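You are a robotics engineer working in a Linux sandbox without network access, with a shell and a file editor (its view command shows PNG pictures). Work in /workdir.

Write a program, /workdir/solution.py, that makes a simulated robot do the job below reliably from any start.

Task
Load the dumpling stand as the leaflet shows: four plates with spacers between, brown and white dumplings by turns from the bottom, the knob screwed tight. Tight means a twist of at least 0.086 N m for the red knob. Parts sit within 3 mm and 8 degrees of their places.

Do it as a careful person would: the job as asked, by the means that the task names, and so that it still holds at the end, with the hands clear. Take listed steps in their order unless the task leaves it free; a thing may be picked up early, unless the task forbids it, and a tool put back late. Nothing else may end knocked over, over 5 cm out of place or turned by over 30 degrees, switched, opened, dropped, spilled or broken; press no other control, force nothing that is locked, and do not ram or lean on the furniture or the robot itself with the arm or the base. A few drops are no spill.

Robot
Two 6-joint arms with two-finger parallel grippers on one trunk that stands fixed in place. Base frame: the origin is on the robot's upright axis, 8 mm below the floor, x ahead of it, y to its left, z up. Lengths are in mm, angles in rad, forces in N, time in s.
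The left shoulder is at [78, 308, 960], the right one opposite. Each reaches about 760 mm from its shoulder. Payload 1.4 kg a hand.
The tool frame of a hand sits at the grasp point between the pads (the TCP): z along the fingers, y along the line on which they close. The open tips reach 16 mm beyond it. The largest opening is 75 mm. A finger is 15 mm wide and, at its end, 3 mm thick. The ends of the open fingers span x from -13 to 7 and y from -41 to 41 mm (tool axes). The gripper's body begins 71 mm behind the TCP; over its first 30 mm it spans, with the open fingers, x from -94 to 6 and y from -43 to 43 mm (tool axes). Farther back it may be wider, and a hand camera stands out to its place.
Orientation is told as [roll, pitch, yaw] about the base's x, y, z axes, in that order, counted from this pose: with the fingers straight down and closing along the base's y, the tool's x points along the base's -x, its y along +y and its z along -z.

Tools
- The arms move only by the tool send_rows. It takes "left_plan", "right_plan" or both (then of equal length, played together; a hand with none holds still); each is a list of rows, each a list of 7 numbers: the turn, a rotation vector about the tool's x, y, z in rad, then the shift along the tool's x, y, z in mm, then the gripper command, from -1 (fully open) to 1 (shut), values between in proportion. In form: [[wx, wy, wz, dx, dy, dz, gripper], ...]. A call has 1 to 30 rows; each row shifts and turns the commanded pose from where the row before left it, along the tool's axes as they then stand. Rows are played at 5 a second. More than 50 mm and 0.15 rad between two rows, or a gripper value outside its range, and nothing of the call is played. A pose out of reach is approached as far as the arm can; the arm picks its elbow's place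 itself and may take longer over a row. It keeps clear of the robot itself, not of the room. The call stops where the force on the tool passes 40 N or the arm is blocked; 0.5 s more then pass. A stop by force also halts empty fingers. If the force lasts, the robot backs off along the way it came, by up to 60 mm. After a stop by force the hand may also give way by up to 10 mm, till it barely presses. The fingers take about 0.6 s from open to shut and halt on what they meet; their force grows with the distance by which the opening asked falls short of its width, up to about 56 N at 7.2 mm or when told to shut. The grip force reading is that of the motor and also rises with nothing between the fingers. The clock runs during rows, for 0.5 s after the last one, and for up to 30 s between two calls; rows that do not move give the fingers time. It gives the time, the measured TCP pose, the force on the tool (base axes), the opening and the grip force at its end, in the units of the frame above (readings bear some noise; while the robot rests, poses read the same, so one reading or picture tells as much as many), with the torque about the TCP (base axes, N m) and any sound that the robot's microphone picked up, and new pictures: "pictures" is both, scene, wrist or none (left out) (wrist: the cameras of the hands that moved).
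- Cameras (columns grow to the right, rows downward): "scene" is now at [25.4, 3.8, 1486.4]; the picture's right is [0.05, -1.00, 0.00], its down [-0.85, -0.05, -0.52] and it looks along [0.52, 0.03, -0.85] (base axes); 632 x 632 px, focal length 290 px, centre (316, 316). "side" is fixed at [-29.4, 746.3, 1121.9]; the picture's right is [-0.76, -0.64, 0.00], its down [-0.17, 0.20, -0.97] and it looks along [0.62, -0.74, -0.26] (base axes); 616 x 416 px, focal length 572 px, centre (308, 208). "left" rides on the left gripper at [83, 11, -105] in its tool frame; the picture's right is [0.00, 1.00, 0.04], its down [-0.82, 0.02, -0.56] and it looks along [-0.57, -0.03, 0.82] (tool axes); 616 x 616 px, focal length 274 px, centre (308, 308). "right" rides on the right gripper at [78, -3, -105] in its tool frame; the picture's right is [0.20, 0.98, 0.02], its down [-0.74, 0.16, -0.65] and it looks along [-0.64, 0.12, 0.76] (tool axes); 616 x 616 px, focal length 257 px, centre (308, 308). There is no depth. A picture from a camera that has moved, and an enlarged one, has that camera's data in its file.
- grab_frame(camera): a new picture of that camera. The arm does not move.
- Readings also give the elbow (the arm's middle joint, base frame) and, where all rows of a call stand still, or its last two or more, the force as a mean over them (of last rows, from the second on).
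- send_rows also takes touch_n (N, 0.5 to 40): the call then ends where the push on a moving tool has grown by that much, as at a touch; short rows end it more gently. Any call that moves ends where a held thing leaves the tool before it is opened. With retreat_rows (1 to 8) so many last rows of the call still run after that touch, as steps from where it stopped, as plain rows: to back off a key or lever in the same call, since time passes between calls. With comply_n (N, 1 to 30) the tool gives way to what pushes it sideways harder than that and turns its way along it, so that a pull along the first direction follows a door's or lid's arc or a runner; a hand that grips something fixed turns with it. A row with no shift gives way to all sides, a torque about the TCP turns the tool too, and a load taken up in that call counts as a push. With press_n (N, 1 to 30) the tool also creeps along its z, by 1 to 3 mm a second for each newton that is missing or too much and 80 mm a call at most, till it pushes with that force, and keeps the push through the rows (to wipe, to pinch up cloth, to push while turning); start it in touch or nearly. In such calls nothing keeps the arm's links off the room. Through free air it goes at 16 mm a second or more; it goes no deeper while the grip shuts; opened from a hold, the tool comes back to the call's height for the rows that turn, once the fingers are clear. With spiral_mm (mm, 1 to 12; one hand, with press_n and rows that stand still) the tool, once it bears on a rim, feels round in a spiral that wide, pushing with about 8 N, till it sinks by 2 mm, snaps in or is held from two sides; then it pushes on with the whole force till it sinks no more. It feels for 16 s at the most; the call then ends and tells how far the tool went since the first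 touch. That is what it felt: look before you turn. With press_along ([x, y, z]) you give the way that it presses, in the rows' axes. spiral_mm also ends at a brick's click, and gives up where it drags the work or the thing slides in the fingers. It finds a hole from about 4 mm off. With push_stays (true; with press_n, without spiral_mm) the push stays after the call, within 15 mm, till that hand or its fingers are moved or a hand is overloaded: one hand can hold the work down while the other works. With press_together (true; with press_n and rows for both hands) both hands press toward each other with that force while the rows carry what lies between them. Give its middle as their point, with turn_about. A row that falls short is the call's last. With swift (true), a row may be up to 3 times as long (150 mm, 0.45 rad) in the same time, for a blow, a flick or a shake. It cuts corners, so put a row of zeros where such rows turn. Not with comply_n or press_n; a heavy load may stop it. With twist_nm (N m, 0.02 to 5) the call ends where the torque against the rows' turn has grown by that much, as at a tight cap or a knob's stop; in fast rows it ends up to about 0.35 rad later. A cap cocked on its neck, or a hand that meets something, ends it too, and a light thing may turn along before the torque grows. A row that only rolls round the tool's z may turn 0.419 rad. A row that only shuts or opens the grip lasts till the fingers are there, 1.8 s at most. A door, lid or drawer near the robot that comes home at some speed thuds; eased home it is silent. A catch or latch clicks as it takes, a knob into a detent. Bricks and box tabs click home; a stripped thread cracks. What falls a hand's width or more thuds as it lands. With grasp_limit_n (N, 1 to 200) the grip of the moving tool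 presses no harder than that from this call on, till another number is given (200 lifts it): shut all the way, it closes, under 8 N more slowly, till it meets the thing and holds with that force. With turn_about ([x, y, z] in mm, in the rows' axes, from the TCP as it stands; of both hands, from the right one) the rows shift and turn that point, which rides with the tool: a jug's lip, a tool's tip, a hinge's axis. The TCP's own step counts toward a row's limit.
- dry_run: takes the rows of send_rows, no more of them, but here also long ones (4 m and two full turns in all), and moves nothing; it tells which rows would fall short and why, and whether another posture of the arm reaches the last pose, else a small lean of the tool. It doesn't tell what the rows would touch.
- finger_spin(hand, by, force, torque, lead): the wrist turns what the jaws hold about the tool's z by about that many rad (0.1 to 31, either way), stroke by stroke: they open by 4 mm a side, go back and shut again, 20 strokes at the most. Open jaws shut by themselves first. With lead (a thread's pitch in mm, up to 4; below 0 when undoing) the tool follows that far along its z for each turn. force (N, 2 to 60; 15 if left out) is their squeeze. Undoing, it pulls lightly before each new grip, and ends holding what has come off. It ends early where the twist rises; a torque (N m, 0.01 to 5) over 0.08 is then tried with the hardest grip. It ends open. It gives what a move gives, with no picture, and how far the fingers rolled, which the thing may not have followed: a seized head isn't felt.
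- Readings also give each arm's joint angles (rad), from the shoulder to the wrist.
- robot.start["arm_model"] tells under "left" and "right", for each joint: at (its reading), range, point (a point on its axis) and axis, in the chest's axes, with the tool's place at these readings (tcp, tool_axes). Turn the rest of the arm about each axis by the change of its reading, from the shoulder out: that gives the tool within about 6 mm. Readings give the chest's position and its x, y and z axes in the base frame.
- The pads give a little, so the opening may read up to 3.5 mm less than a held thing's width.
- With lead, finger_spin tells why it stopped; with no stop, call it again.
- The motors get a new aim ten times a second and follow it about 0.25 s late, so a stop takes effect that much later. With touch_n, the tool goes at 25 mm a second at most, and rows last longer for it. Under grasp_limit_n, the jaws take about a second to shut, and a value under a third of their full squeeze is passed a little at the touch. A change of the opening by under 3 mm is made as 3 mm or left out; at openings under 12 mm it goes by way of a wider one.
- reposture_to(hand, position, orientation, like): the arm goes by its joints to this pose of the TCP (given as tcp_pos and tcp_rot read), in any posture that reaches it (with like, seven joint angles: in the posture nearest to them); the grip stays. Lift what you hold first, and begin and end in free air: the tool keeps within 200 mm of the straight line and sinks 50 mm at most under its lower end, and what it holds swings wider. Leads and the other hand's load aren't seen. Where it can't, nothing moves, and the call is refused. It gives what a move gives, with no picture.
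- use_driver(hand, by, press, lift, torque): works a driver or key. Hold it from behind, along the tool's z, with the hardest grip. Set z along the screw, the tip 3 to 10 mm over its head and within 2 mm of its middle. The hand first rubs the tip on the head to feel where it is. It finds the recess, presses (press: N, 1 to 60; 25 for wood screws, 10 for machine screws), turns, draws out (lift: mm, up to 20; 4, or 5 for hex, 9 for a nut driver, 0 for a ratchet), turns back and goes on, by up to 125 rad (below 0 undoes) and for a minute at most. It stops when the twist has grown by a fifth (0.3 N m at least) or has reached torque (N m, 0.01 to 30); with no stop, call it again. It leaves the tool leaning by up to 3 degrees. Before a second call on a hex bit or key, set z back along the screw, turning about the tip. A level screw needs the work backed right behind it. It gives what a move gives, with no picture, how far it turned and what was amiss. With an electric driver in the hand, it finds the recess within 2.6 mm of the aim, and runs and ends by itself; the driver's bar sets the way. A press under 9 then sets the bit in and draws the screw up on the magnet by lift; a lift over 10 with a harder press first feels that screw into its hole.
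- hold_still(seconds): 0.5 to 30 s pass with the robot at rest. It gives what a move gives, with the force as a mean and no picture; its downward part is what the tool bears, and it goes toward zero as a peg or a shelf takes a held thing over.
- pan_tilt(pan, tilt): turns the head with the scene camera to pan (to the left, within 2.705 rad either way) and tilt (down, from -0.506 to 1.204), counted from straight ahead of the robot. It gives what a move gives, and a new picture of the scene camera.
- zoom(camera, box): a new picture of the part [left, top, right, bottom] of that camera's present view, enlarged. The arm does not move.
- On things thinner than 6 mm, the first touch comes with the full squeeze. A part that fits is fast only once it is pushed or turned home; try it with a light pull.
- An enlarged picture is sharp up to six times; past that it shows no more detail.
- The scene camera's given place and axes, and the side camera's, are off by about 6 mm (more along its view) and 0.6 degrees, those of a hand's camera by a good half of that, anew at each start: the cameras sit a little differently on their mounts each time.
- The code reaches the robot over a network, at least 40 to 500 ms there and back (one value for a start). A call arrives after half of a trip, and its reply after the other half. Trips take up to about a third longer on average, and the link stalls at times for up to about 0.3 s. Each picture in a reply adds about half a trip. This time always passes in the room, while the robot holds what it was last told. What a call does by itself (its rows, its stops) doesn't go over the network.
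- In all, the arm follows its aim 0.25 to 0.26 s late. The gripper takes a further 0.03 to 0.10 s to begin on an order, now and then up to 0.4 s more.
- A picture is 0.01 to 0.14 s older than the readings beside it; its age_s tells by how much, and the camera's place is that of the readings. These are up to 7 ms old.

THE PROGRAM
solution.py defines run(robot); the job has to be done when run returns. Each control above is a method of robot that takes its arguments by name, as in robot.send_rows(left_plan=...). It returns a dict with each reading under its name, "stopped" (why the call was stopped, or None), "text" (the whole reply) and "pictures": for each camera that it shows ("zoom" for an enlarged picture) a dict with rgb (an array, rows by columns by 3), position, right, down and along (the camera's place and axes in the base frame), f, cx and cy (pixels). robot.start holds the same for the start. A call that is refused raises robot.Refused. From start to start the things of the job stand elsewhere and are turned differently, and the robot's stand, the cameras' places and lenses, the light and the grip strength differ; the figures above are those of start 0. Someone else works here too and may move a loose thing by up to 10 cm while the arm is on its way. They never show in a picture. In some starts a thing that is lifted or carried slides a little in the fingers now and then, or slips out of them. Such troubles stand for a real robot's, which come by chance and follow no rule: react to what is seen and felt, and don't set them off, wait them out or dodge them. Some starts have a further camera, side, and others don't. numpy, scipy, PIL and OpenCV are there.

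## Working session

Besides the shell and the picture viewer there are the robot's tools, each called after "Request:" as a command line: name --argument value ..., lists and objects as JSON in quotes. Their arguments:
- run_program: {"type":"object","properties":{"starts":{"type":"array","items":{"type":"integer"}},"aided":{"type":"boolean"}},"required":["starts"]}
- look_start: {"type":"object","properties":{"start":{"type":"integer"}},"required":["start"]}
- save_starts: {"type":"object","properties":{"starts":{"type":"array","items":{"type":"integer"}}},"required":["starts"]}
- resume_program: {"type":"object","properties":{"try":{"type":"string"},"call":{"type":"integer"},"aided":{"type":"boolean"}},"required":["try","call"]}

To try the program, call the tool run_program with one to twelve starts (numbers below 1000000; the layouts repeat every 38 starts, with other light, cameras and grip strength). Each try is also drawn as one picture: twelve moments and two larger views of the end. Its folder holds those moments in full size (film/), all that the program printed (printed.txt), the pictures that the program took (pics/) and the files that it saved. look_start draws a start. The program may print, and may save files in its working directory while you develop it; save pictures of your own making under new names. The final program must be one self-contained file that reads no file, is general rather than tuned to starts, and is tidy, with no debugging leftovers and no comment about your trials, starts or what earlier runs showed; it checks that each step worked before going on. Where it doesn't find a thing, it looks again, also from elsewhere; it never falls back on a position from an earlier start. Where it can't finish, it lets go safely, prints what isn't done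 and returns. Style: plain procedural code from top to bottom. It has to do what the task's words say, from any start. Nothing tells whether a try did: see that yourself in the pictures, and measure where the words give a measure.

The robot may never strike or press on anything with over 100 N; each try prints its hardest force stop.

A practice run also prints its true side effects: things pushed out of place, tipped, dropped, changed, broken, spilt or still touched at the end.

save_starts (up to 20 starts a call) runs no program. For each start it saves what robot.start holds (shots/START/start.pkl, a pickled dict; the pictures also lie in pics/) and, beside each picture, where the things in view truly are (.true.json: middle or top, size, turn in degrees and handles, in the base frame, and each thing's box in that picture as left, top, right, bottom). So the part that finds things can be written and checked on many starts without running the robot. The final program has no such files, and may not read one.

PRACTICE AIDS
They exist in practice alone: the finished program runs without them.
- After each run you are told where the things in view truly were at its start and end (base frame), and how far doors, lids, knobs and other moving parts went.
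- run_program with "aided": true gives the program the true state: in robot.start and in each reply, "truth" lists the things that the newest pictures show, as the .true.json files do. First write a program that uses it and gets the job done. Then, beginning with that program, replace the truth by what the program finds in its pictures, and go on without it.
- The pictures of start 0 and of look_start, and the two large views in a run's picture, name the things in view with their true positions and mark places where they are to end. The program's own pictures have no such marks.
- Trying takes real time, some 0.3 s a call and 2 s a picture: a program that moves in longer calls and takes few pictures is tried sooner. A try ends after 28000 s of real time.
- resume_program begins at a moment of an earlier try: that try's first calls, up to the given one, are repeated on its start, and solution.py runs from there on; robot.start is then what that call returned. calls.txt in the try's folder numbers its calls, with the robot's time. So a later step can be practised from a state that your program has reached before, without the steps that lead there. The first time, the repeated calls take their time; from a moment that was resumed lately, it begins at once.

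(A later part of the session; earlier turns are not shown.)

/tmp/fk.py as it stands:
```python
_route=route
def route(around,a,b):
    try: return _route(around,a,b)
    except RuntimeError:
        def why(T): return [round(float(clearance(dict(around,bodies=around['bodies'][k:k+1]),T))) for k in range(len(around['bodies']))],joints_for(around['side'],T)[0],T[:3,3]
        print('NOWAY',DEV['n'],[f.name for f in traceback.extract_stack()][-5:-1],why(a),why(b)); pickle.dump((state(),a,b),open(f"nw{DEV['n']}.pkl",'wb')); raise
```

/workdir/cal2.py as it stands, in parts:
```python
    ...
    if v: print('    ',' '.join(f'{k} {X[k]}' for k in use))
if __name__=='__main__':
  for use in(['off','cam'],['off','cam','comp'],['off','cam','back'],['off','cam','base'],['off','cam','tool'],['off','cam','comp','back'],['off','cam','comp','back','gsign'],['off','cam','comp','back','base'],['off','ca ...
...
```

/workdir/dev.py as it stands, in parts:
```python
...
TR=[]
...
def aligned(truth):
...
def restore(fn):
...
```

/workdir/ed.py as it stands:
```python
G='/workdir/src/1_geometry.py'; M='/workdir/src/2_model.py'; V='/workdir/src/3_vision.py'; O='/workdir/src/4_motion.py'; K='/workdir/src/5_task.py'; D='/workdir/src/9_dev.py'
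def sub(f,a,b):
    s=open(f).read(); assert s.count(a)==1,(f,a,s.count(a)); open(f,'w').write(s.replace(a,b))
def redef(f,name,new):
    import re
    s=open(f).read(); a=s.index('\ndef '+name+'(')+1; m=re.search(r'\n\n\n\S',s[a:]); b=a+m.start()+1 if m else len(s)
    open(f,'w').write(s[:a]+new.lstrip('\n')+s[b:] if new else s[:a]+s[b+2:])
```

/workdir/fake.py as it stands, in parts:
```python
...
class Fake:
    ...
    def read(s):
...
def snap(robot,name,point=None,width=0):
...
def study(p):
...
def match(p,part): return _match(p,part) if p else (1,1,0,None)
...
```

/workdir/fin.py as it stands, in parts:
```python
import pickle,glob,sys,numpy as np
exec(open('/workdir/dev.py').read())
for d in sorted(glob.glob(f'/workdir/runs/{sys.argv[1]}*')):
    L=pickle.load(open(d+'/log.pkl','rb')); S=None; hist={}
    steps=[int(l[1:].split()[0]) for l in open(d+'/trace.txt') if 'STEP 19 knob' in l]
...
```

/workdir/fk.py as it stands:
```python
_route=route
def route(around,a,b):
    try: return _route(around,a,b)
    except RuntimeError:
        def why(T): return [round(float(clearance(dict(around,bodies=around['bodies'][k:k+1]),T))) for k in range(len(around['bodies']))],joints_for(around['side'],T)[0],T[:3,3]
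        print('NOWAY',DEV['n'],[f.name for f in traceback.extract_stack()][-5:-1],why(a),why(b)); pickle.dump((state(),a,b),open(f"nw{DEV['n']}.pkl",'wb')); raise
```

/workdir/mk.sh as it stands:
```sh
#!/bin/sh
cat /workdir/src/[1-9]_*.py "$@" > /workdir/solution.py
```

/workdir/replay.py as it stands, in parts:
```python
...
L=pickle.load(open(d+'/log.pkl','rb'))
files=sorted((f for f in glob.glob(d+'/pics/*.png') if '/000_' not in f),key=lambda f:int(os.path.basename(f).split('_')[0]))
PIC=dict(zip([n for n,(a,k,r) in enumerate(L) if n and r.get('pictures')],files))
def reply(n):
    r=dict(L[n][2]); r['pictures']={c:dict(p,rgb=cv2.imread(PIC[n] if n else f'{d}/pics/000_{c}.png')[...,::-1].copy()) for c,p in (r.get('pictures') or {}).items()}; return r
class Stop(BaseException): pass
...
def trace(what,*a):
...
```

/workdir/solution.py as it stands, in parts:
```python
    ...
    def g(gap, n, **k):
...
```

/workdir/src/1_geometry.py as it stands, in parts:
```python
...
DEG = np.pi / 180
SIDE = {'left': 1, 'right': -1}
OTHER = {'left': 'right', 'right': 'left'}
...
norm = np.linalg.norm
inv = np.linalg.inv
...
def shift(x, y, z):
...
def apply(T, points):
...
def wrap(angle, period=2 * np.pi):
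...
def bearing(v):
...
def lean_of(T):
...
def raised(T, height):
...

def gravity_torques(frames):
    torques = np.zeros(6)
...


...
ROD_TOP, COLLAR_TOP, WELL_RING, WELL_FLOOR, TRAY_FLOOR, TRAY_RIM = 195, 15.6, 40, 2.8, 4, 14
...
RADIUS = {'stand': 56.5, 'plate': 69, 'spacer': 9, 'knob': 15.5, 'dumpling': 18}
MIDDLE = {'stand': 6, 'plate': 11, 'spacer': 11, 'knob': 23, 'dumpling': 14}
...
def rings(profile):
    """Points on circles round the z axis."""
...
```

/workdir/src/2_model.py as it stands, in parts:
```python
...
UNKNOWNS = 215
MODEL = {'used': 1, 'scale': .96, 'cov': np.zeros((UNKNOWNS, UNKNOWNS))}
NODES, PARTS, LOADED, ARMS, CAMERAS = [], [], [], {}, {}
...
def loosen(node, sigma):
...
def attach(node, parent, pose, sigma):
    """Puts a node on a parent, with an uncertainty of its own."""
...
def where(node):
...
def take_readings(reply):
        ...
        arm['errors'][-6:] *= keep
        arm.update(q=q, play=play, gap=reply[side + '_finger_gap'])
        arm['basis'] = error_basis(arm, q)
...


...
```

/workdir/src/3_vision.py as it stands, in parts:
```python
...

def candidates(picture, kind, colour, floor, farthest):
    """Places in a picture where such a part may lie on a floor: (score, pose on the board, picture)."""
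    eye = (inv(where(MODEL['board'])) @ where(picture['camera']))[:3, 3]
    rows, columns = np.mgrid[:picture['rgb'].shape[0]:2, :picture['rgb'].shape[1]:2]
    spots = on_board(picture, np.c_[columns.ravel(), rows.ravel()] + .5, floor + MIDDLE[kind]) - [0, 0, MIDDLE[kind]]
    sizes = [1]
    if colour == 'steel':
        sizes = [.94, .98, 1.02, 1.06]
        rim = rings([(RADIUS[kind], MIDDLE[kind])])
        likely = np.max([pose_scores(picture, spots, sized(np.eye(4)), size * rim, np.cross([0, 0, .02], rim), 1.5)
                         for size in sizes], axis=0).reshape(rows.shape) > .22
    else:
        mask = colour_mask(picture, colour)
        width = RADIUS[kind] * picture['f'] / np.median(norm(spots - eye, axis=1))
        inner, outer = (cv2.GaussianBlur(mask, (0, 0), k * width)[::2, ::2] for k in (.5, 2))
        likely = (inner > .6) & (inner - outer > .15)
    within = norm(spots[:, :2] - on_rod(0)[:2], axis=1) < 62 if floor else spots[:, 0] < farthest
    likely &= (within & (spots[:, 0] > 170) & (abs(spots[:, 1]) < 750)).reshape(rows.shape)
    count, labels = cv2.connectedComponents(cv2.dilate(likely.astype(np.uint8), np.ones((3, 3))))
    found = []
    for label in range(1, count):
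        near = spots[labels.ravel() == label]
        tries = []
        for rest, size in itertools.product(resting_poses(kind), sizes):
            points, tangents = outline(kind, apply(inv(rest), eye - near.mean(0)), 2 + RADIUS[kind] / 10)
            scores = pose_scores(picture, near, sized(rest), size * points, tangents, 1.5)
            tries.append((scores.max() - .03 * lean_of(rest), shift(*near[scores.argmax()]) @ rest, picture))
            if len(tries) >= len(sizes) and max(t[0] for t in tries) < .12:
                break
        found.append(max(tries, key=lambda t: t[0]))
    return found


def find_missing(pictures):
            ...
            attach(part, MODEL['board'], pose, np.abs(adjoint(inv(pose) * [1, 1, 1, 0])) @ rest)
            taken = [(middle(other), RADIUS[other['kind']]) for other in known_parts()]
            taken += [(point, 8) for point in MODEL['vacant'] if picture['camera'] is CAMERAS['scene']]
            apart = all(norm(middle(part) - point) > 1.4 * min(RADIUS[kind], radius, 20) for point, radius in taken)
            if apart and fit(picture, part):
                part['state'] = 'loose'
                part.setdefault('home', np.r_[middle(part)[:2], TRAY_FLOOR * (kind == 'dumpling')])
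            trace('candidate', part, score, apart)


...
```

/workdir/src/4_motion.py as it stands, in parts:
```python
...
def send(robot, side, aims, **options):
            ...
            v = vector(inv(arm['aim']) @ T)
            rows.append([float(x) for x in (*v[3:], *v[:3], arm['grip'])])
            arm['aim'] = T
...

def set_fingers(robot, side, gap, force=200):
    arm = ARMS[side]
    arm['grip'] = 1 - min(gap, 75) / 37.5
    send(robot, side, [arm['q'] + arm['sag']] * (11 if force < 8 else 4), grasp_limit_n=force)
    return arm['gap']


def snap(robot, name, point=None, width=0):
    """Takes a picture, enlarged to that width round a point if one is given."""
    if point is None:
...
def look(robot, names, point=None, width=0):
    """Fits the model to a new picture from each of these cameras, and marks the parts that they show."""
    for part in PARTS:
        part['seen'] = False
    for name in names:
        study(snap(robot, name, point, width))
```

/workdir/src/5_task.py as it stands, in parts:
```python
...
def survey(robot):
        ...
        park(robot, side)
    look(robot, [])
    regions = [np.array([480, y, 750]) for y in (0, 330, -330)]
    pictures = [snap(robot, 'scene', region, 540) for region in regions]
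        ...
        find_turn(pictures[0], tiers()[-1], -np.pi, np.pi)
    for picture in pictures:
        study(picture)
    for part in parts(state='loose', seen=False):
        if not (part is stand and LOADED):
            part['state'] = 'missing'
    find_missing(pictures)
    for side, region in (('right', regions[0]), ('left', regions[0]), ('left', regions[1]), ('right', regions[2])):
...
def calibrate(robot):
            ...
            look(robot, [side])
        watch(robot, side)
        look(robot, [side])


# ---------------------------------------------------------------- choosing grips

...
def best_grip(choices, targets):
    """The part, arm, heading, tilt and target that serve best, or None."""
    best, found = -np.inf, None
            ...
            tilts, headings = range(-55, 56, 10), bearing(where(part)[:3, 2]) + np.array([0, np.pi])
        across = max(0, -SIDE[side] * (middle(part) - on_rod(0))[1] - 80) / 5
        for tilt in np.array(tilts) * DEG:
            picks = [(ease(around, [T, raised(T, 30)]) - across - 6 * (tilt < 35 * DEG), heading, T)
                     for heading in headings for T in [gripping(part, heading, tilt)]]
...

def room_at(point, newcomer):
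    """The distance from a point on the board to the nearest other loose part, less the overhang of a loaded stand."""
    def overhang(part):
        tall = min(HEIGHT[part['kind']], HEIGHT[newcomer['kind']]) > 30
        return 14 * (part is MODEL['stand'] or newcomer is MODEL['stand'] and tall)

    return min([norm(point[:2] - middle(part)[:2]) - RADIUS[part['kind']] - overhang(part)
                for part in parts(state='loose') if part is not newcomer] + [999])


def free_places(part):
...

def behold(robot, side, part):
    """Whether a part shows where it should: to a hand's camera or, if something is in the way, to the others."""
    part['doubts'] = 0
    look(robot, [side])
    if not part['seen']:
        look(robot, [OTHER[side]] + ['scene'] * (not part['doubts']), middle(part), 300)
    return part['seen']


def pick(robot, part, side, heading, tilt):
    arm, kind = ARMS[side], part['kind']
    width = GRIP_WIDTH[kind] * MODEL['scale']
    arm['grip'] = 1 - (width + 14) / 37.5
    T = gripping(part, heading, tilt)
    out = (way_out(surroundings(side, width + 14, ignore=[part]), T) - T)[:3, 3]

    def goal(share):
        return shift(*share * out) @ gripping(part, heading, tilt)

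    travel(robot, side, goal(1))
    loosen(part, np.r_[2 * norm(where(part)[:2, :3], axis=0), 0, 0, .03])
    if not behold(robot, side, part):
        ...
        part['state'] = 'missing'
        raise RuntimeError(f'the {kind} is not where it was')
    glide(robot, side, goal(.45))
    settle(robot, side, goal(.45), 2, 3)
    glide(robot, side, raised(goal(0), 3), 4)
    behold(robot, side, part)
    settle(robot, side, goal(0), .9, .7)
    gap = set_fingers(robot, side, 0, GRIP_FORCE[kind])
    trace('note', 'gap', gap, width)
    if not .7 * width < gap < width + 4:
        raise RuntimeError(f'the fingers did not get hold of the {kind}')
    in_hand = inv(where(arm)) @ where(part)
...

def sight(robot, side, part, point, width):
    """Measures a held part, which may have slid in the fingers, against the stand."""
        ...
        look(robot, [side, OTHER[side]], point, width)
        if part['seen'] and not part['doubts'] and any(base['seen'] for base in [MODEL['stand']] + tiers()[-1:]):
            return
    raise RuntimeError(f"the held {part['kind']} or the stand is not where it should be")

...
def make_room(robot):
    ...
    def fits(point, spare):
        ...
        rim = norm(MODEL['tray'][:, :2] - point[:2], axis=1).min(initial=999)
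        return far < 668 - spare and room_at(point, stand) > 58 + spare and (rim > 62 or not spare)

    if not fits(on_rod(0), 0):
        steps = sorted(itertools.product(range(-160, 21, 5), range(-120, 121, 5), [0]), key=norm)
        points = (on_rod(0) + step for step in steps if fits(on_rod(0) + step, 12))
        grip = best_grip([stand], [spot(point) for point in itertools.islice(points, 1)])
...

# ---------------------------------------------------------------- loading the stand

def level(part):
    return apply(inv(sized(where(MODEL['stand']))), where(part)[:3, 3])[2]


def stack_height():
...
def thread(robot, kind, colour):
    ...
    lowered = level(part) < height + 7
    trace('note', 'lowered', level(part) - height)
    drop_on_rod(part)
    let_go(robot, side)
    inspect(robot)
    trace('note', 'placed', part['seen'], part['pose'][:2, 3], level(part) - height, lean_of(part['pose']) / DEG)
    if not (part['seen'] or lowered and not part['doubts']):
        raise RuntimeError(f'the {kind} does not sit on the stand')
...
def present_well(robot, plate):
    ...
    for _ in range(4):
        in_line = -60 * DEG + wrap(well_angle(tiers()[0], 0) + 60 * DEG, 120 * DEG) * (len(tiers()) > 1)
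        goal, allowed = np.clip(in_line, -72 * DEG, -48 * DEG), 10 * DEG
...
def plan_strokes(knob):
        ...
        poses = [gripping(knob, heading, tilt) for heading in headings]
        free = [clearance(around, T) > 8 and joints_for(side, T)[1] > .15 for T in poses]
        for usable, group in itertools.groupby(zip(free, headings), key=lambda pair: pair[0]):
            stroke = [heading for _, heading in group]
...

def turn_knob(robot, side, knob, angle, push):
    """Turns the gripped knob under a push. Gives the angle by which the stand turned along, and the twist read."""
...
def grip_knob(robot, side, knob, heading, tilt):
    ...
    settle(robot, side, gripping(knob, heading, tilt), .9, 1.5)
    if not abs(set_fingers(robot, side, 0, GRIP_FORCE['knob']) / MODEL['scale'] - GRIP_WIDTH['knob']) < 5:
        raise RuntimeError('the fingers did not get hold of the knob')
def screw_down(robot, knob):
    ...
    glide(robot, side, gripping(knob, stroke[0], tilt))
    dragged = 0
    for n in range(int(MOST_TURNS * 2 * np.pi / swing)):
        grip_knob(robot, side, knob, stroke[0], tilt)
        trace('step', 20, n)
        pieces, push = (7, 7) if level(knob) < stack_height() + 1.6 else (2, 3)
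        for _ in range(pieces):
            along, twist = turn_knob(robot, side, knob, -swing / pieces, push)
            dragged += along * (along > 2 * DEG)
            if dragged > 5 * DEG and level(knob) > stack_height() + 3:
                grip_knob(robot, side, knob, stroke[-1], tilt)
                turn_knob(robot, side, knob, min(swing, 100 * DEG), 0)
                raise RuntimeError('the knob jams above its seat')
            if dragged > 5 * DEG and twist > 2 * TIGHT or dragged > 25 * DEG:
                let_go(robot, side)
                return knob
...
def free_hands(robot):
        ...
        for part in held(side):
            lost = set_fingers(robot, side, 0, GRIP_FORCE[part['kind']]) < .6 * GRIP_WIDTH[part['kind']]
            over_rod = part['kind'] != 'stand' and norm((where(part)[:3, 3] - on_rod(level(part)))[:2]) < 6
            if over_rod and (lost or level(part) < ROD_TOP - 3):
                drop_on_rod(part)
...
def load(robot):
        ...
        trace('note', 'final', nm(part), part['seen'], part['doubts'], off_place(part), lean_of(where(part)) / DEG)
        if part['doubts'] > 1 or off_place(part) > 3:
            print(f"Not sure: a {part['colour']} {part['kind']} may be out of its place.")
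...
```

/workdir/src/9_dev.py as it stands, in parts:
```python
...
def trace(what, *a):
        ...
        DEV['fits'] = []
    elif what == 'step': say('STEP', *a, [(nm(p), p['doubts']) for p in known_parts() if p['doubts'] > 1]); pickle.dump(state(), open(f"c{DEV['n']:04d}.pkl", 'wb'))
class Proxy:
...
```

```bash
cd /workdir && cp -r src src_v3 && cat > /tmp/e.py <<'E'
from ed import *
sub(M,"gap=reply[side + '_finger_gap'])","gap=reply[side + '_finger_gap'], squeeze=reply[side + '_gripper_force'])")
redef(O,'set_fingers','''
def set_fingers(robot, side, gap, force=200):
    """Eases off whatever the arm pushes with, then moves the fingers."""
    arm = ARMS[side]
    rest = [arm['q'] + arm['sag']]
    send(robot, side, rest)
    arm['grip'] = 1 - min(gap, 75) / 37.5
    send(robot, side, rest * 3, grasp_limit_n=force)
''')
sub(O,"rows.append([float(x) for x in (*v[3:], *v[:3], arm['grip'])])","rows.append([round(float(x), 9) for x in (*v[3:], *v[:3], arm['grip'])])")
redef(V,'fit','''
def fit(picture, part, least=.55):
    """Refines the model by a part's outline, and weighs up how far the picture bears the part out."""
    quality, share, _, result = match(picture, part)
    part['doubts'] = np.clip(part['doubts'] + 4 * share * (.5 - quality), 0, 3)
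    if quality >= least:
        absorb(*result)
        part['seen'] = True
    return quality >= least


def confirmed(part):
    return part['seen'] and part['doubts'] < .5
''')
redef(V,'candidates','''
def candidates(picture, kind, colour, floor, farthest):
    """Places in a picture where such a part may lie on a floor: (score, pose on the board, picture)."""
    eye = (inv(where(MODEL['board'])) @ where(picture['camera']))[:3, 3]
    rows, columns = np.mgrid[:picture['rgb'].shape[0]:2, :picture['rgb'].shape[1]:2]
    spots = on_board(picture, np.c_[columns.ravel(), rows.ravel()] + .5, floor + MIDDLE[kind]) - [0, 0, MIDDLE[kind]]
    width = min(RADIUS[kind], 20) * picture['f'] / np.median(norm(spots - eye, axis=1))
    if colour == 'steel':
        sizes, rim = [.94, .98, 1.02, 1.06], rings([(RADIUS[kind], MIDDLE[kind])])
        likely = np.max([pose_scores(picture, spots, sized(np.eye(4)), size * rim, np.cross([0, 0, .02], rim), 1.5)
                         for size in sizes], axis=0) - .22
    else:
        sizes, mask = [1], colour_mask(picture, colour)
        inner, outer = (cv2.GaussianBlur(mask, (0, 0), k * width)[::2, ::2].ravel() for k in (.5, 2))
        edges = pose_scores(picture, spots, sized(np.eye(4)), *outline(kind, eye - np.median(spots, axis=0), 3), 3)
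        likely = (inner > .6) * (edges + (inner - outer) / 2) - .15
    peaks = (likely > 0) & (likely == cv2.dilate(likely.reshape(rows.shape), np.ones((int(width) | 1,) * 2)).ravel())
    within = norm(spots[:, :2] - on_rod(0)[:2], axis=1) < 62 if floor else spots[:, 0] < farthest
    found = []
    for peak in spots[peaks & within & (spots[:, 0] > 170) & (abs(spots[:, 1]) < 750)]:
        near = spots[norm(spots - peak, axis=1) < 9]
        tries = []
        for rest, size in itertools.product(resting_poses(kind), sizes):
            points, tangents = outline(kind, apply(inv(rest), eye - peak), 2 + RADIUS[kind] / 10)
            scores = pose_scores(picture, near, sized(rest), size * points, tangents, 1.5)
            tries.append((scores.max() - .03 * lean_of(rest), shift(*near[scores.argmax()]) @ rest, picture))
            if len(tries) >= len(sizes) and max(t[0] for t in tries) < .12:
                break
        found.append(max(tries, key=lambda t: t[0]))
    return found
''')
sub(V,"""            taken = [(middle(other), RADIUS[other['kind']]) for other in known_parts()]
            taken += [(point, 8) for point in MODEL['vacant'] if picture['camera'] is CAMERAS['scene']]
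            apart = all(norm(middle(part) - point) > 1.4 * min(RADIUS[kind], radius, 20) for point, radius in taken)
            if apart and fit(picture, part):
                part['state'] = 'loose'
""","""            taken = [(middle(other), 1.4 * min(RADIUS[kind], RADIUS[other['kind']], 20)) for other in known_parts()]
            taken += [(middle(other), 55) for other in parts(colour='steel', state='loose', on=MODEL['board'])
                      if pose[2, 3] < 25]
            taken += [(point, 11) for point in MODEL['vacant'] if picture['camera'] is CAMERAS['scene']]
            apart = all(norm(middle(part) - point) > radius for point, radius in taken)
            if apart and fit(picture, part, .55 if colour == 'steel' else .75):
                part.update(state='loose', doubts=0)
""".replace("""            taken += [(middle(other), 55) for other in parts(colour='steel', state='loose', on=MODEL['board'])
                      if pose[2, 3] < 25]
""","""            taken += [(middle(other), 55) for other in parts(kind='plate', state='loose')]
"""))
E
PYTHONPATH=. python3 /tmp/e.py; cat > sv.py <<'E'
# first survey of logged runs with the present code
import sys,pickle,glob,os
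exec(open('/workdir/dev.py').read())
def logged(d):
    L=pickle.load(open(d+'/log.pkl','rb'))
    files=sorted((f for f in glob.glob(d+'/pics/*.png') if '/000_' not in f),key=lambda f:int(os.path.basename(f).split('_')[0]))
    PIC=dict(zip([n for n,(a,k,r) in enumerate(L) if n and r.get('pictures')],files))
    def reply(n):
        r=dict(L[n][2]); r['pictures']={c:dict(p,rgb=cv2.imread(PIC[n] if n else f'{d}/pics/000_{c}.png')[...,::-1].copy()) for c,p in (r.get('pictures') or {}).items()}; return r
    return reply
if __name__=='__main__':
  for d in sorted(glob.glob(f'/workdir/runs/{sys.argv[1]}*')):
    reply=logged(d); NODES.clear(); PARTS.clear(); TR.clear(); MODEL.update(used=1,scale=.96,cov=np.zeros((UNKNOWNS,UNKNOWNS)))
    build_model(reply(0)); attach(CAMERAS['scene'], None, read_camera(reply(1)['pictures']['scene']), [5, 5, 8, .01, .01, .01]); take_readings(reply(2)); take_readings(reply(3))
    t=time.time(); find_missing([prepare('scene',reply(n)['pictures']['zoom']) for n in (4,5,6)])
    acc={}; rej={}; q=0
    for x in TR:
        if x[0]=='fit': q=x[4]
        if x[0]=='candidate' and x[3]: (acc if q>=(.55 if x[1]['colour']=='steel' else .75) else rej).setdefault(x[1]['colour'][:2],[]).append((x[2],q))
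    print(d[-11:],f'{time.time()-t:.0f}s missing',len(parts(state='missing')),'err',abs(aligned(reply(0)['truth'])[0]).max().round(1),' '.join(k+str(np.min(v,0)) for k,v in acc.items()),'rej',{k:np.round(v,2).tolist() for k,v in rej.items()},[p['kind'] for p in known_parts() if lean_of(where(p))>.4])
E
export OMP_NUM_THREADS=1 OPENBLAS_NUM_THREADS=1; (python3 sv.py 011 > /tmp/o1 2>&1 &) ; python3 sv.py 017; cat /tmp/o1
```

```text
/017_start0 11s missing 0 err 2.0 st[0.33 0.68] br[0.37 0.87] wh[0.71 0.94] re[0.47 0.88] bl[0.53 0.93] rej {} []
/017_start1 12s missing 0 err 1.8 st[0.32 0.69] br[0.36 0.93] wh[0.66 0.93] re[0.5  0.87] bl[0.57 0.93] rej {} []
017_start13 12s missing 0 err 1.3 st[0.35 0.78] br[0.4  0.94] wh[0.69 0.91] re[0.22 1.  ] bl[0.59 0.93] rej {'re': [[0.3, 0.59], [0.29, 0.56], [0.24, 0.4]]} ['knob']
017_start15 10s missing 0 err 1.9 st[0.33 0.75] br[0.39 0.88] wh[0.6  0.95] re[0.5 0.9] bl[0.52 0.94] rej {} []
017_start17 11s missing 0 err 1.5 st[0.37 0.67] br[0.33 0.86] wh[0.73 0.94] re[0.53 0.85] bl[0.56 0.85] rej {} []
017_start18 11s missing 0 err 1.3 st[0.35 0.71] br[0.43 0.91] wh[0.73 0.97] re[0.51 0.9 ] bl[0.59 0.91] rej {} []
/017_start2 10s missing 0 err 1.3 st[0.35 0.78] br[0.43 0.85] wh[0.66 0.92] re[0.5  0.89] bl[0.54 0.91] rej {} []
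/017_start3 12s missing 0 err 1.7 st[0.36 0.77] br[0.49 0.93] wh[0.7  0.88] re[0.51 0.88] bl[0.56 0.9 ] rej {} []
/017_start4 11s missing 0 err 1.0 st[0.34 0.73] br[0.42 0.93] wh[0.65 0.95] re[0.51 0.89] bl[0.52 0.83] rej {} []
/017_start5 11s missing 1 err 1.3 st[0.33 0.74] br[0.43 0.94] wh[0.68 0.94] bl[0.55 0.89] rej {'re': [[0.28, 0.52], [0.26, 0.73]]} []
/017_start6 11s missing 0 err 0.9 st[0.36 0.79] br[0.39 0.9 ] wh[0.64 0.93] re[0.51 0.85] bl[0.51 0.9 ] rej {} []
/017_start9 11s missing 0 err 0.9 st[0.34 0.7 ] br[0.44 0.76] wh[0.71 0.95] re[0.51 0.89] bl[0.54 0.92] rej {} []
/011_start0 11s missing 0 err 2.0 st[0.33 0.68] br[0.37 0.87] wh[0.7  0.94] re[0.47 0.88] bl[0.53 0.93] rej {} []
011_start11 12s missing 0 err 1.1 st[0.34 0.78] br[0.37 0.9 ] wh[0.68 0.95] re[0.52 0.89] bl[0.55 0.89] rej {} []
011_start13 12s missing 0 err 1.3 st[0.35 0.78] br[0.4  0.93] wh[0.69 0.91] re[0.22 1.  ] bl[0.59 0.94] rej {'re': [[0.3, 0.63], [0.29, 0.5], [0.24, 0.38]]} ['knob']
011_start16 12s missing 0 err 1.6 st[0.38 0.7 ] br[0.41 0.92] wh[0.71 0.97] re[0.53 0.85] bl[0.57 0.9 ] rej {'br': [[0.41, 0.66]]} []
011_start19 11s missing 0 err 1.6 st[0.34 0.78] br[0.42 0.97] wh[0.69 0.92] re[0.51 0.98] bl[0.53 0.9 ] rej {} ['knob']
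/011_start6 11s missing 0 err 0.9 st[0.37 0.77] br[0.41 0.9 ] wh[0.62 0.94] re[0.49 0.81] bl[0.56 0.9 ] rej {} []
```

```bash
cd /workdir && cat > /tmp/e.py <<'E'
from ed import *
sub(V,"axis=1) < 9]","axis=1) < MIDDLE[kind]]")
sub(V,".55 if colour == 'steel' else .75)","{'steel': .55, 'white': .75}.get(colour, .65))")
sub(K,"""    for picture in pictures:
        study(picture)
    for part in parts(state='loose', seen=False):
        if not (part is stand and LOADED):
            part['state'] = 'missing'
""","""    for part in PARTS:
        part.update(seen=False, doubts=0)
    for picture in pictures:
        study(picture)
    for part in parts(state='loose'):
        if not (confirmed(part) or part is stand and LOADED):
            part['state'] = 'missing'
""")
sub(K,"""    look(robot, [])
""","")
sub(K,"""        across = max(0, -SIDE[side] * (middle(part) - on_rod(0))[1] - 80) / 5
""","""        across = max(0, -SIDE[side] * (middle(part) - on_rod(0))[1] - 80) / 5
        urgent = max(0, 110 - norm(middle(part) - on_rod(0))) / 2
""")
sub(K,"raised(T, 30)]) - across - 6","raised(T, 30)]) + urgent - across - 6")
sub(K,'''"""The part, arm, heading, tilt and target that serve best, or None."""''','''"""The part, arm, heading, tilt and target that serve best, or None. What the tiers will hem in goes first."""''')
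redef(K,'behold','''
def behold(robot, side, part):
    """Whether a part shows where it should: to a hand's camera or, if something is in the way, to the others."""
    part['doubts'] = 0
    look(robot, [side])
    if not part['seen']:
        look(robot, [OTHER[side], 'scene'], middle(part), 300)
    return confirmed(part)


def grasp(robot, side, kind):
    """Shuts the fingers on a part, on a soft one only so far that it takes no dent. Gives whether they hold it."""
    arm, width = ARMS[side], GRIP_WIDTH[kind] * MODEL['scale']
    asked = .94 * width if kind == 'dumpling' else 0
    set_fingers(robot, side, asked, GRIP_FORCE[kind])
    if arm['gap'] > width + 3 and arm['squeeze'] < 1:
        set_fingers(robot, side, arm['gap'] + 4)
        set_fingers(robot, side, asked, GRIP_FORCE[kind])
    trace('note', 'gap', arm['gap'], width, arm['squeeze'])
    return .7 * width < arm['gap'] < width + 3 and (arm['gap'] > asked + .3 or arm['squeeze'] > 1)
''')
sub(K,"""        raise RuntimeError(f'the {kind} is not where it was')
    glide(""","""        raise RuntimeError(f'the {kind} is not where it was')
    if MODEL['troubles'] < 2 and any(other['doubts'] > 1.5 for other in parts(state='loose')):
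        raise RuntimeError('something has been moved')
    glide(""")
sub(K,"""    gap = set_fingers(robot, side, 0, GRIP_FORCE[kind])
    trace('note', 'gap', gap, width)
    if not .7 * width < gap < width + 4:
""","""    if not grasp(robot, side, kind):
""")
sub(K,"""        if part['seen'] and not part['doubts'] and any(base['seen'] for base in [MODEL['stand']] + tiers()[-1:]):
            return
""","""        if confirmed(part) and stand_confirmed():
            return
""")
sub(K,"def sight(",'''def stand_confirmed():
    bases = [MODEL['stand']] + tiers()[-1:]
    return any(map(confirmed, bases)) and all(base['doubts'] < 1.5 for base in bases)


def sight(''')
sub(K,"""    trace('note', 'lowered', level(part) - height)
""","""    trace('note', 'lowered', level(part) - height)
    if not lowered:
        doubt_stand()
        sight(robot, side, part, middle(part), 260)
""")
sub(K,"if not (part['seen'] or lowered and not part['doubts']):","if part['doubts'] > .5 or not (part['seen'] or lowered):")
sub(K,"if over_rod and (lost or level(part) < ROD_TOP - 3):","if over_rod and MODEL['stand']['doubts'] < 1.5 and (lost or level(part) < ROD_TOP - 3):")
sub(K,"lost = set_fingers(robot, side, 0, GRIP_FORCE[part['kind']]) < .6 * GRIP_WIDTH[part['kind']]","lost = not grasp(robot, side, part['kind'])")
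sub(K,"if part['doubts'] > 1 or off_place(part) > 3:","if part['doubts'] > 2 or off_place(part) > 3:")
sub(K,"in_line = -60 * DEG + wrap(well_angle(tiers()[0], 0) + 60 * DEG, 120 * DEG)","in_line = -60 * DEG + wrap(well_angle(tiers()[0], 0) + CREEP + 60 * DEG, 120 * DEG)")
sub(K,"""# ---------------------------------------------------------------- loading the stand

""","""# ---------------------------------------------------------------- loading the stand

CREEP = 2.5 * DEG  # a plate is dragged clockwise by about this much when the part above it is turned


""")
sub(K,"""        free = [clearance(around, T) > 8 and joints_for(side, T)[1] > .15 for T in poses]
""","""        free = [clearance(around, T) > 8 and margin > .15 and agility(q) > .36
                for T in poses for q, margin in [joints_for(side, T)]]
""")
sub(G,"def gravity_torques(",'''def agility(q):
    """How far the arm is from the singular postures of its elbow and wrist, from 0 to 1."""
    return np.sin(q[2] - np.arctan2(60, 245)) * np.cos(q[4])


def gravity_torques(''')
redef(K,'turn_knob','''
def turn_knob(robot, side, knob, path, push):
    """Turns the gripped knob under a push. Gives the angle by which the stand turned along, and the twist read."""
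    before = bearing(where(tiers()[-2])[:3, 0])
    reply = follow(robot, side, path, learn=0, push=push)
    doubt_stand()
    loosen(MODEL['stand'], [0, 0, 0, .01, .01, 0])
    loosen(knob, [.2, .2, .5, .005, .005, 0])
    picture = snap(robot, OTHER[side], on_rod(130), 280)
    find_turn(picture, MODEL['stand'], 0, wrap(heading_of(path[-1]) - heading_of(path[0])))
    study(picture)
    along = wrap(before - bearing(where(tiers()[-2])[:3, 0]))
    trace('note', 'knob turned', heading_of(path[-1]) / DEG, 'along', along / DEG, 'level', level(knob), 'lean', lean_of(where(MODEL['stand'])) / DEG, 'M', reply[side + '_moment'])
    return along, reply[side + '_moment'][2]
''')
sub(K,"if not abs(set_fingers(robot, side, 0, GRIP_FORCE['knob']) / MODEL['scale'] - GRIP_WIDTH['knob']) < 5:","if not grasp(robot, side, 'knob'):")
sub(K,"""    dragged = 0
    for n in""","""    dragged = firm = 0
    for n in""")
sub(K,"""        pieces, push = (7, 7) if level(knob) < stack_height() + 1.6 else (2, 3)
        for _ in range(pieces):
            along, twist = turn_knob(robot, side, knob, -swing / pieces, push)
            dragged += along * (along > 2 * DEG)
            if dragged > 5 * DEG and level(knob) > stack_height() + 3:
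                grip_knob(robot, side, knob, stroke[-1], tilt)
                turn_knob(robot, side, knob, min(swing, 100 * DEG), 0)
                raise RuntimeError('the knob jams above its seat')
            if dragged > 5 * DEG and twist > 2 * TIGHT or dragged > 25 * DEG:
""","""        path = [gripping(knob, heading, tilt) for heading in stroke]
        piece, push = (3, 7) if level(knob) < stack_height() + 1.6 else (13, 3)
        for first in range(0, len(path) - 1, piece):
            along, twist = turn_knob(robot, side, knob, path[first:first + piece + 1], push)
            flat = lean_of(where(MODEL['stand'])) < .7 * DEG
            dragged += along * (along > 2 * DEG and (flat or twist > 1.5 * TIGHT))
            firm = firm + 1 if twist > 2 * TIGHT else firm * (twist > TIGHT)
            if dragged > 5 * DEG and level(knob) > stack_height() + 3:
                grip_knob(robot, side, knob, stroke[-1], tilt)
                turn_knob(robot, side, knob, [gripping(knob, heading, tilt) for heading in stroke[:-21:-1]], 0)
                raise RuntimeError('the knob jams above its seat')
            if dragged > 4 * DEG and firm > 1 or dragged > 25 * DEG:
""")
sub(D,"for p in known_parts() if p['doubts'] > 1]","for p in known_parts() if p['doubts'] > .9]")
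sub(D,"[(nm(p), p['doubts'])","[(nm(p), round(float(p['doubts']), 1))")
E
PYTHONPATH=. python3 /tmp/e.py; sed -i "s/(.55 if x\[1\]\['colour'\]=='steel' else .75)/{'steel':.55,'white':.75}.get(x[1]['colour'],.65)/" sv.py; grep -n "arm\['grip'\] == 1\|set_fingers" src/*.py; cat fake.py
```

```text
src/4_motion.py:184:def set_fingers(robot, side, gap, force=200):
src/5_task.py:202:    set_fingers(robot, side, asked, GRIP_FORCE[kind])
src/5_task.py:204:        set_fingers(robot, side, arm['gap'] + 4)
src/5_task.py:205:        set_fingers(robot, side, asked, GRIP_FORCE[kind])
src/5_task.py:251:    set_fingers(robot, side, ARMS[side]['gap'] + 9)
src/5_task.py:612:    set_fingers(robot, side, 60)
src/5_task.py:676:        if arm['grip'] == 1 and not held(side):
src/5_task.py:677:            set_fingers(robot, side, arm['gap'] + 9)
# kinematic stand-in for the robot, to shake out programming errors without a run
import sys,os,pickle,glob,time
st=sys.argv[1]
for f in sorted(glob.glob('/workdir/src/[1-9]_*.py')): exec(compile(open(f).read(),f,'exec'))
L=pickle.load(open(f'/workdir/runs/008_start{st}/log.pkl','rb'))
os.makedirs(f'/tmp/fake{st}',exist_ok=True); os.chdir(f'/tmp/fake{st}')
Z=[r for t,c,r in L if t=='zoom']; Z=[Z[1],Z[2],Z[0]]
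class Fake:
    Refused=KeyError; start=L[0][2]; aim={h:read_tool(L[0][2],h) for h in SIDE}; gap={h:75 for h in SIDE}; t=0
    def read(s):
        r={'stopped':None,'text':'','time_s':s.t}
        for h in SIDE:
            T=s.aim[h]; q=solve(inv(arm_base(h))@T)[0]; k=SIDE[h]
            r.update({h+'_tcp_pos':T[:3,3],h+'_tcp_rot':Rotation.from_matrix((T@DOWN)[:3,:3]).as_euler('xyz'),h+'_joint angles':[-k*q[0],q[1],0,q[2],q[3],k*q[4]+np.pi/2,-k*q[5]],h+'_finger_gap':s.gap[h],h+'_moment':[0,0,0],h+'_ft_force':[0,0,0]})
        return r
    def pan_tilt(s,**k): return dict(s.read(),pictures=[r for t,c,r in L if t=='scene'][0]['pictures'])
    def zoom(s,**k): return Z.pop(0)
    def grab_frame(s,camera): return s.start
    def send_rows(s,**k):
        for h in SIDE:
            for row in k.get(h+'_plan',[]):
                assert norm(row[:3])<=.15 and norm(row[3:6])<=50 and abs(row[6])<=1
                s.aim[h]=s.aim[h]@motion(row[3:6]+row[:3]); s.t+=.2
                near=[GRIP_WIDTH[p['kind']]*MODEL['scale'] for p in known_parts() if p['kind'] in GRIP_WIDTH and (p['on'] is ARMS[h] or norm(apply(sized(where(p)),[0,0,GRIP_HEIGHT[p['kind']]])-(where(ARMS[h])@inv(PAD))[:3,3])<12)]
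                s.gap[h]=max([37.5*(1-row[6])]+near)
        s.t+=.8
        return s.read()
FRICTION=FRICTION*1e-3
_snap,_study,_seek,_match,_ft=snap,study,seek,match,find_tray
def snap(robot,name,point=None,width=0):
    if Z: return _snap(robot,name,point,width)
    DEV['pics']=DEV.get('pics',0)+1
def study(p):
    if p: return _study(p)
    for p in PARTS: p['seen']=True
def seek(p,node,moves,group):
    if node['state']=='placed': node['pose']=node['pose']@moves[-1]
    if node is MODEL['stand']:
        k=parts(kind='knob')[0]
        if level(k)>178: k['pose']=k['pose']@shift(0,0,-1)
        else: node['pose']=node['pose']@moves[-1]
def match(p,part): return _match(p,part) if p else (1,1,0,None)
def find_tray(p):
    if p[0]: _ft(p)
exec(open("/workdir/fk.py").read())
t0=time.time(); run(Fake()); print(st,'calls',DEV['n'],'pics',DEV.get('pics'),'sim',round(DEV['t']),'cpu',round(time.time()-t0))
```

```bash
cd /workdir && cat > /tmp/e.py <<'E'
from ed import *
sub(K,"urgent = max(0, 110 - norm(middle(part) - on_rod(0))) / 2","urgent = 1.5 * max(0, 105 - norm(middle(part) - on_rod(0)))")
sub(K,"if arm['grip'] == 1 and not held(side):","if arm['gap'] < 40 and not held(side):")
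redef(K,'room_at','''
def room_at(point, newcomer):
    """The distance from a point on the board to the nearest other loose part, less the overhang of a loaded stand."""
    def overhang(part):
        kinds = part['kind'], newcomer['kind']
        return ('stand' in kinds) * (12 if 'plate' in kinds else 23)

    return min([norm(point[:2] - middle(part)[:2]) - RADIUS[part['kind']] - overhang(part)
                for part in parts(state='loose') if part is not newcomer] + [999])
''')
sub(K,"""        return far < 668 - spare and room_at(point, stand) > 58 + spare and (rim > 62 or not spare)
""","""        return (far < 668 - spare and point[0] < stand['home'][0] + 40 - spare
                and room_at(point, stand) > 58 + spare and (rim > 62 or not spare))
""")
sub(K,"range(-160, 21, 5)","range(-160, 101, 5)")
sub(K,"points = (on_rod(0) + step for step in steps if fits(on_rod(0) + step, 12))","points = (on_rod(0) + step for spare in (10, 3) for step in steps if fits(on_rod(0) + step, spare))")
sub('/workdir/fake.py',"h+'_moment'","h+'_gripper_force':2,h+'_moment'")
sub('/workdir/fake.py',"p['seen']=True","p.update(seen=True,doubts=0)")
E
PYTHONPATH=. python3 /tmp/e.py; export OMP_NUM_THREADS=1 OPENBLAS_NUM_THREADS=1; cat > mr.py <<'E'
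exec(open('/workdir/dev.py').read())
def pick(robot,*g): print('   grip',g[1],np.degrees(g[2:]),end=' ')
def set_down(robot,side,part,t): print('move',t['point']-on_rod(0),end='')
def inspect(*a): pass
for d in sorted(glob.glob('/workdir/runs/017*')+glob.glob('/workdir/runs/011_start1[169]')):
    restore(d+'/c0026.pkl'); MODEL['troubles']=0; MODEL['stand'].setdefault('home',on_rod(0)); print(d[-11:],on_rod(0),round(room_at(on_rod(0),MODEL['stand'])),end=''); make_room(None); print()
E
python3 mr.py; python3 sv.py 017_start5;  python3 sv.py 017_start13; python3 sv.py 011_start19
```

```text
011_start11 [ 539.11 -103.3   746.32] 84
011_start16 [457.91  80.69 751.3 ] 62
011_start19 [505.42  53.37 746.79] 78
/017_start0 [646.94 -32.89 751.63] 93   grip left [-29.56  70.  ] move [-15.  10.   0.]
/017_start1 [527.03 134.91 742.86] 73
017_start13 [ 577.75 -117.28  739.25] 73
017_start15 [603.5  -71.46 751.15] 71
017_start17 [442.82 -35.47 757.06] 76
017_start18 [623.58 -72.65 748.03] 84   grip left [-33.47  70.  ] move [-20.  15.   0.]
/017_start2 [ 446.16 -108.02  745.51] 47   grip right [26.43 55.  ] move [ 20. -15.   0.]
/017_start3 [584.11  93.79 741.89] 81
/017_start4 [514.53 -26.25 748.8 ] 73
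/017_start5 [530.74 137.4  750.7 ] 61
/017_start6 [423.36 -92.79 752.79] 65
/017_start9 [537.94 -35.24 744.51] 78
/017_start5 12s missing 0 err 1.3 st[0.33 0.74] br[0.43 0.97] wh[0.68 0.94] re[0.54 1.  ] bl[0.55 0.88] rej {} ['knob']
017_start13 12s missing 0 err 1.4 st[0.35 0.78] br[0.4  0.94] wh[0.69 0.91] re[0.46 1.  ] bl[0.59 0.94] rej {} ['knob']
011_start19 12s missing 0 err 1.7 st[0.34 0.78] br[0.42 0.97] wh[0.69 0.92] re[0.56 0.98] bl[0.53 0.91] rej {} ['knob']
```

```bash
cd /workdir && cat > /tmp/e.py <<'E'
from ed import *
sub(K,"""        watch(robot, side)
        look(robot, [side])
""","""        watch(robot, side)
        look(robot, [side])
    for part in parts(state='loose'):
        part['home'][:2] = middle(part)[:2]
""")
E
PYTHONPATH=. python3 /tmp/e.py; export OMP_NUM_THREADS=1 OPENBLAS_NUM_THREADS=1; echo 2 0 19 10 | tr ' ' '\n' | xargs -P2 -I{} python3 fake.py {}; grep -h -E "TROUBLE|END|strokes|Error" /tmp/fake{2,0,19,10}/trace.txt | cut -c1-150 | head -30; ./mk.sh
```

```text
0 calls 430 pics 243 sim 1029 cpu 37
2 calls 436 pics 243 sim 1065 cpu 41
19 calls 412 pics 237 sim 998 cpu 43
10 calls 425 pics 243 sim 1021 cpu 43
[390 948s] NOTE strokes right 50.00 [ 90.41 -39.59]
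[436 1065s] END 20 cpu 40.90
[384 915s] NOTE strokes right 75.00 [ 75.71 -24.29]
[430 1029s] END 20 cpu 36.94
[366 879s] NOTE strokes left 50.00 [ 36. -94.]
[412 998s] END 20 cpu 42.59
[379 902s] NOTE strokes left 50.00 [ 41.1 -88.9]
[425 1021s] END 20 cpu 42.83
```

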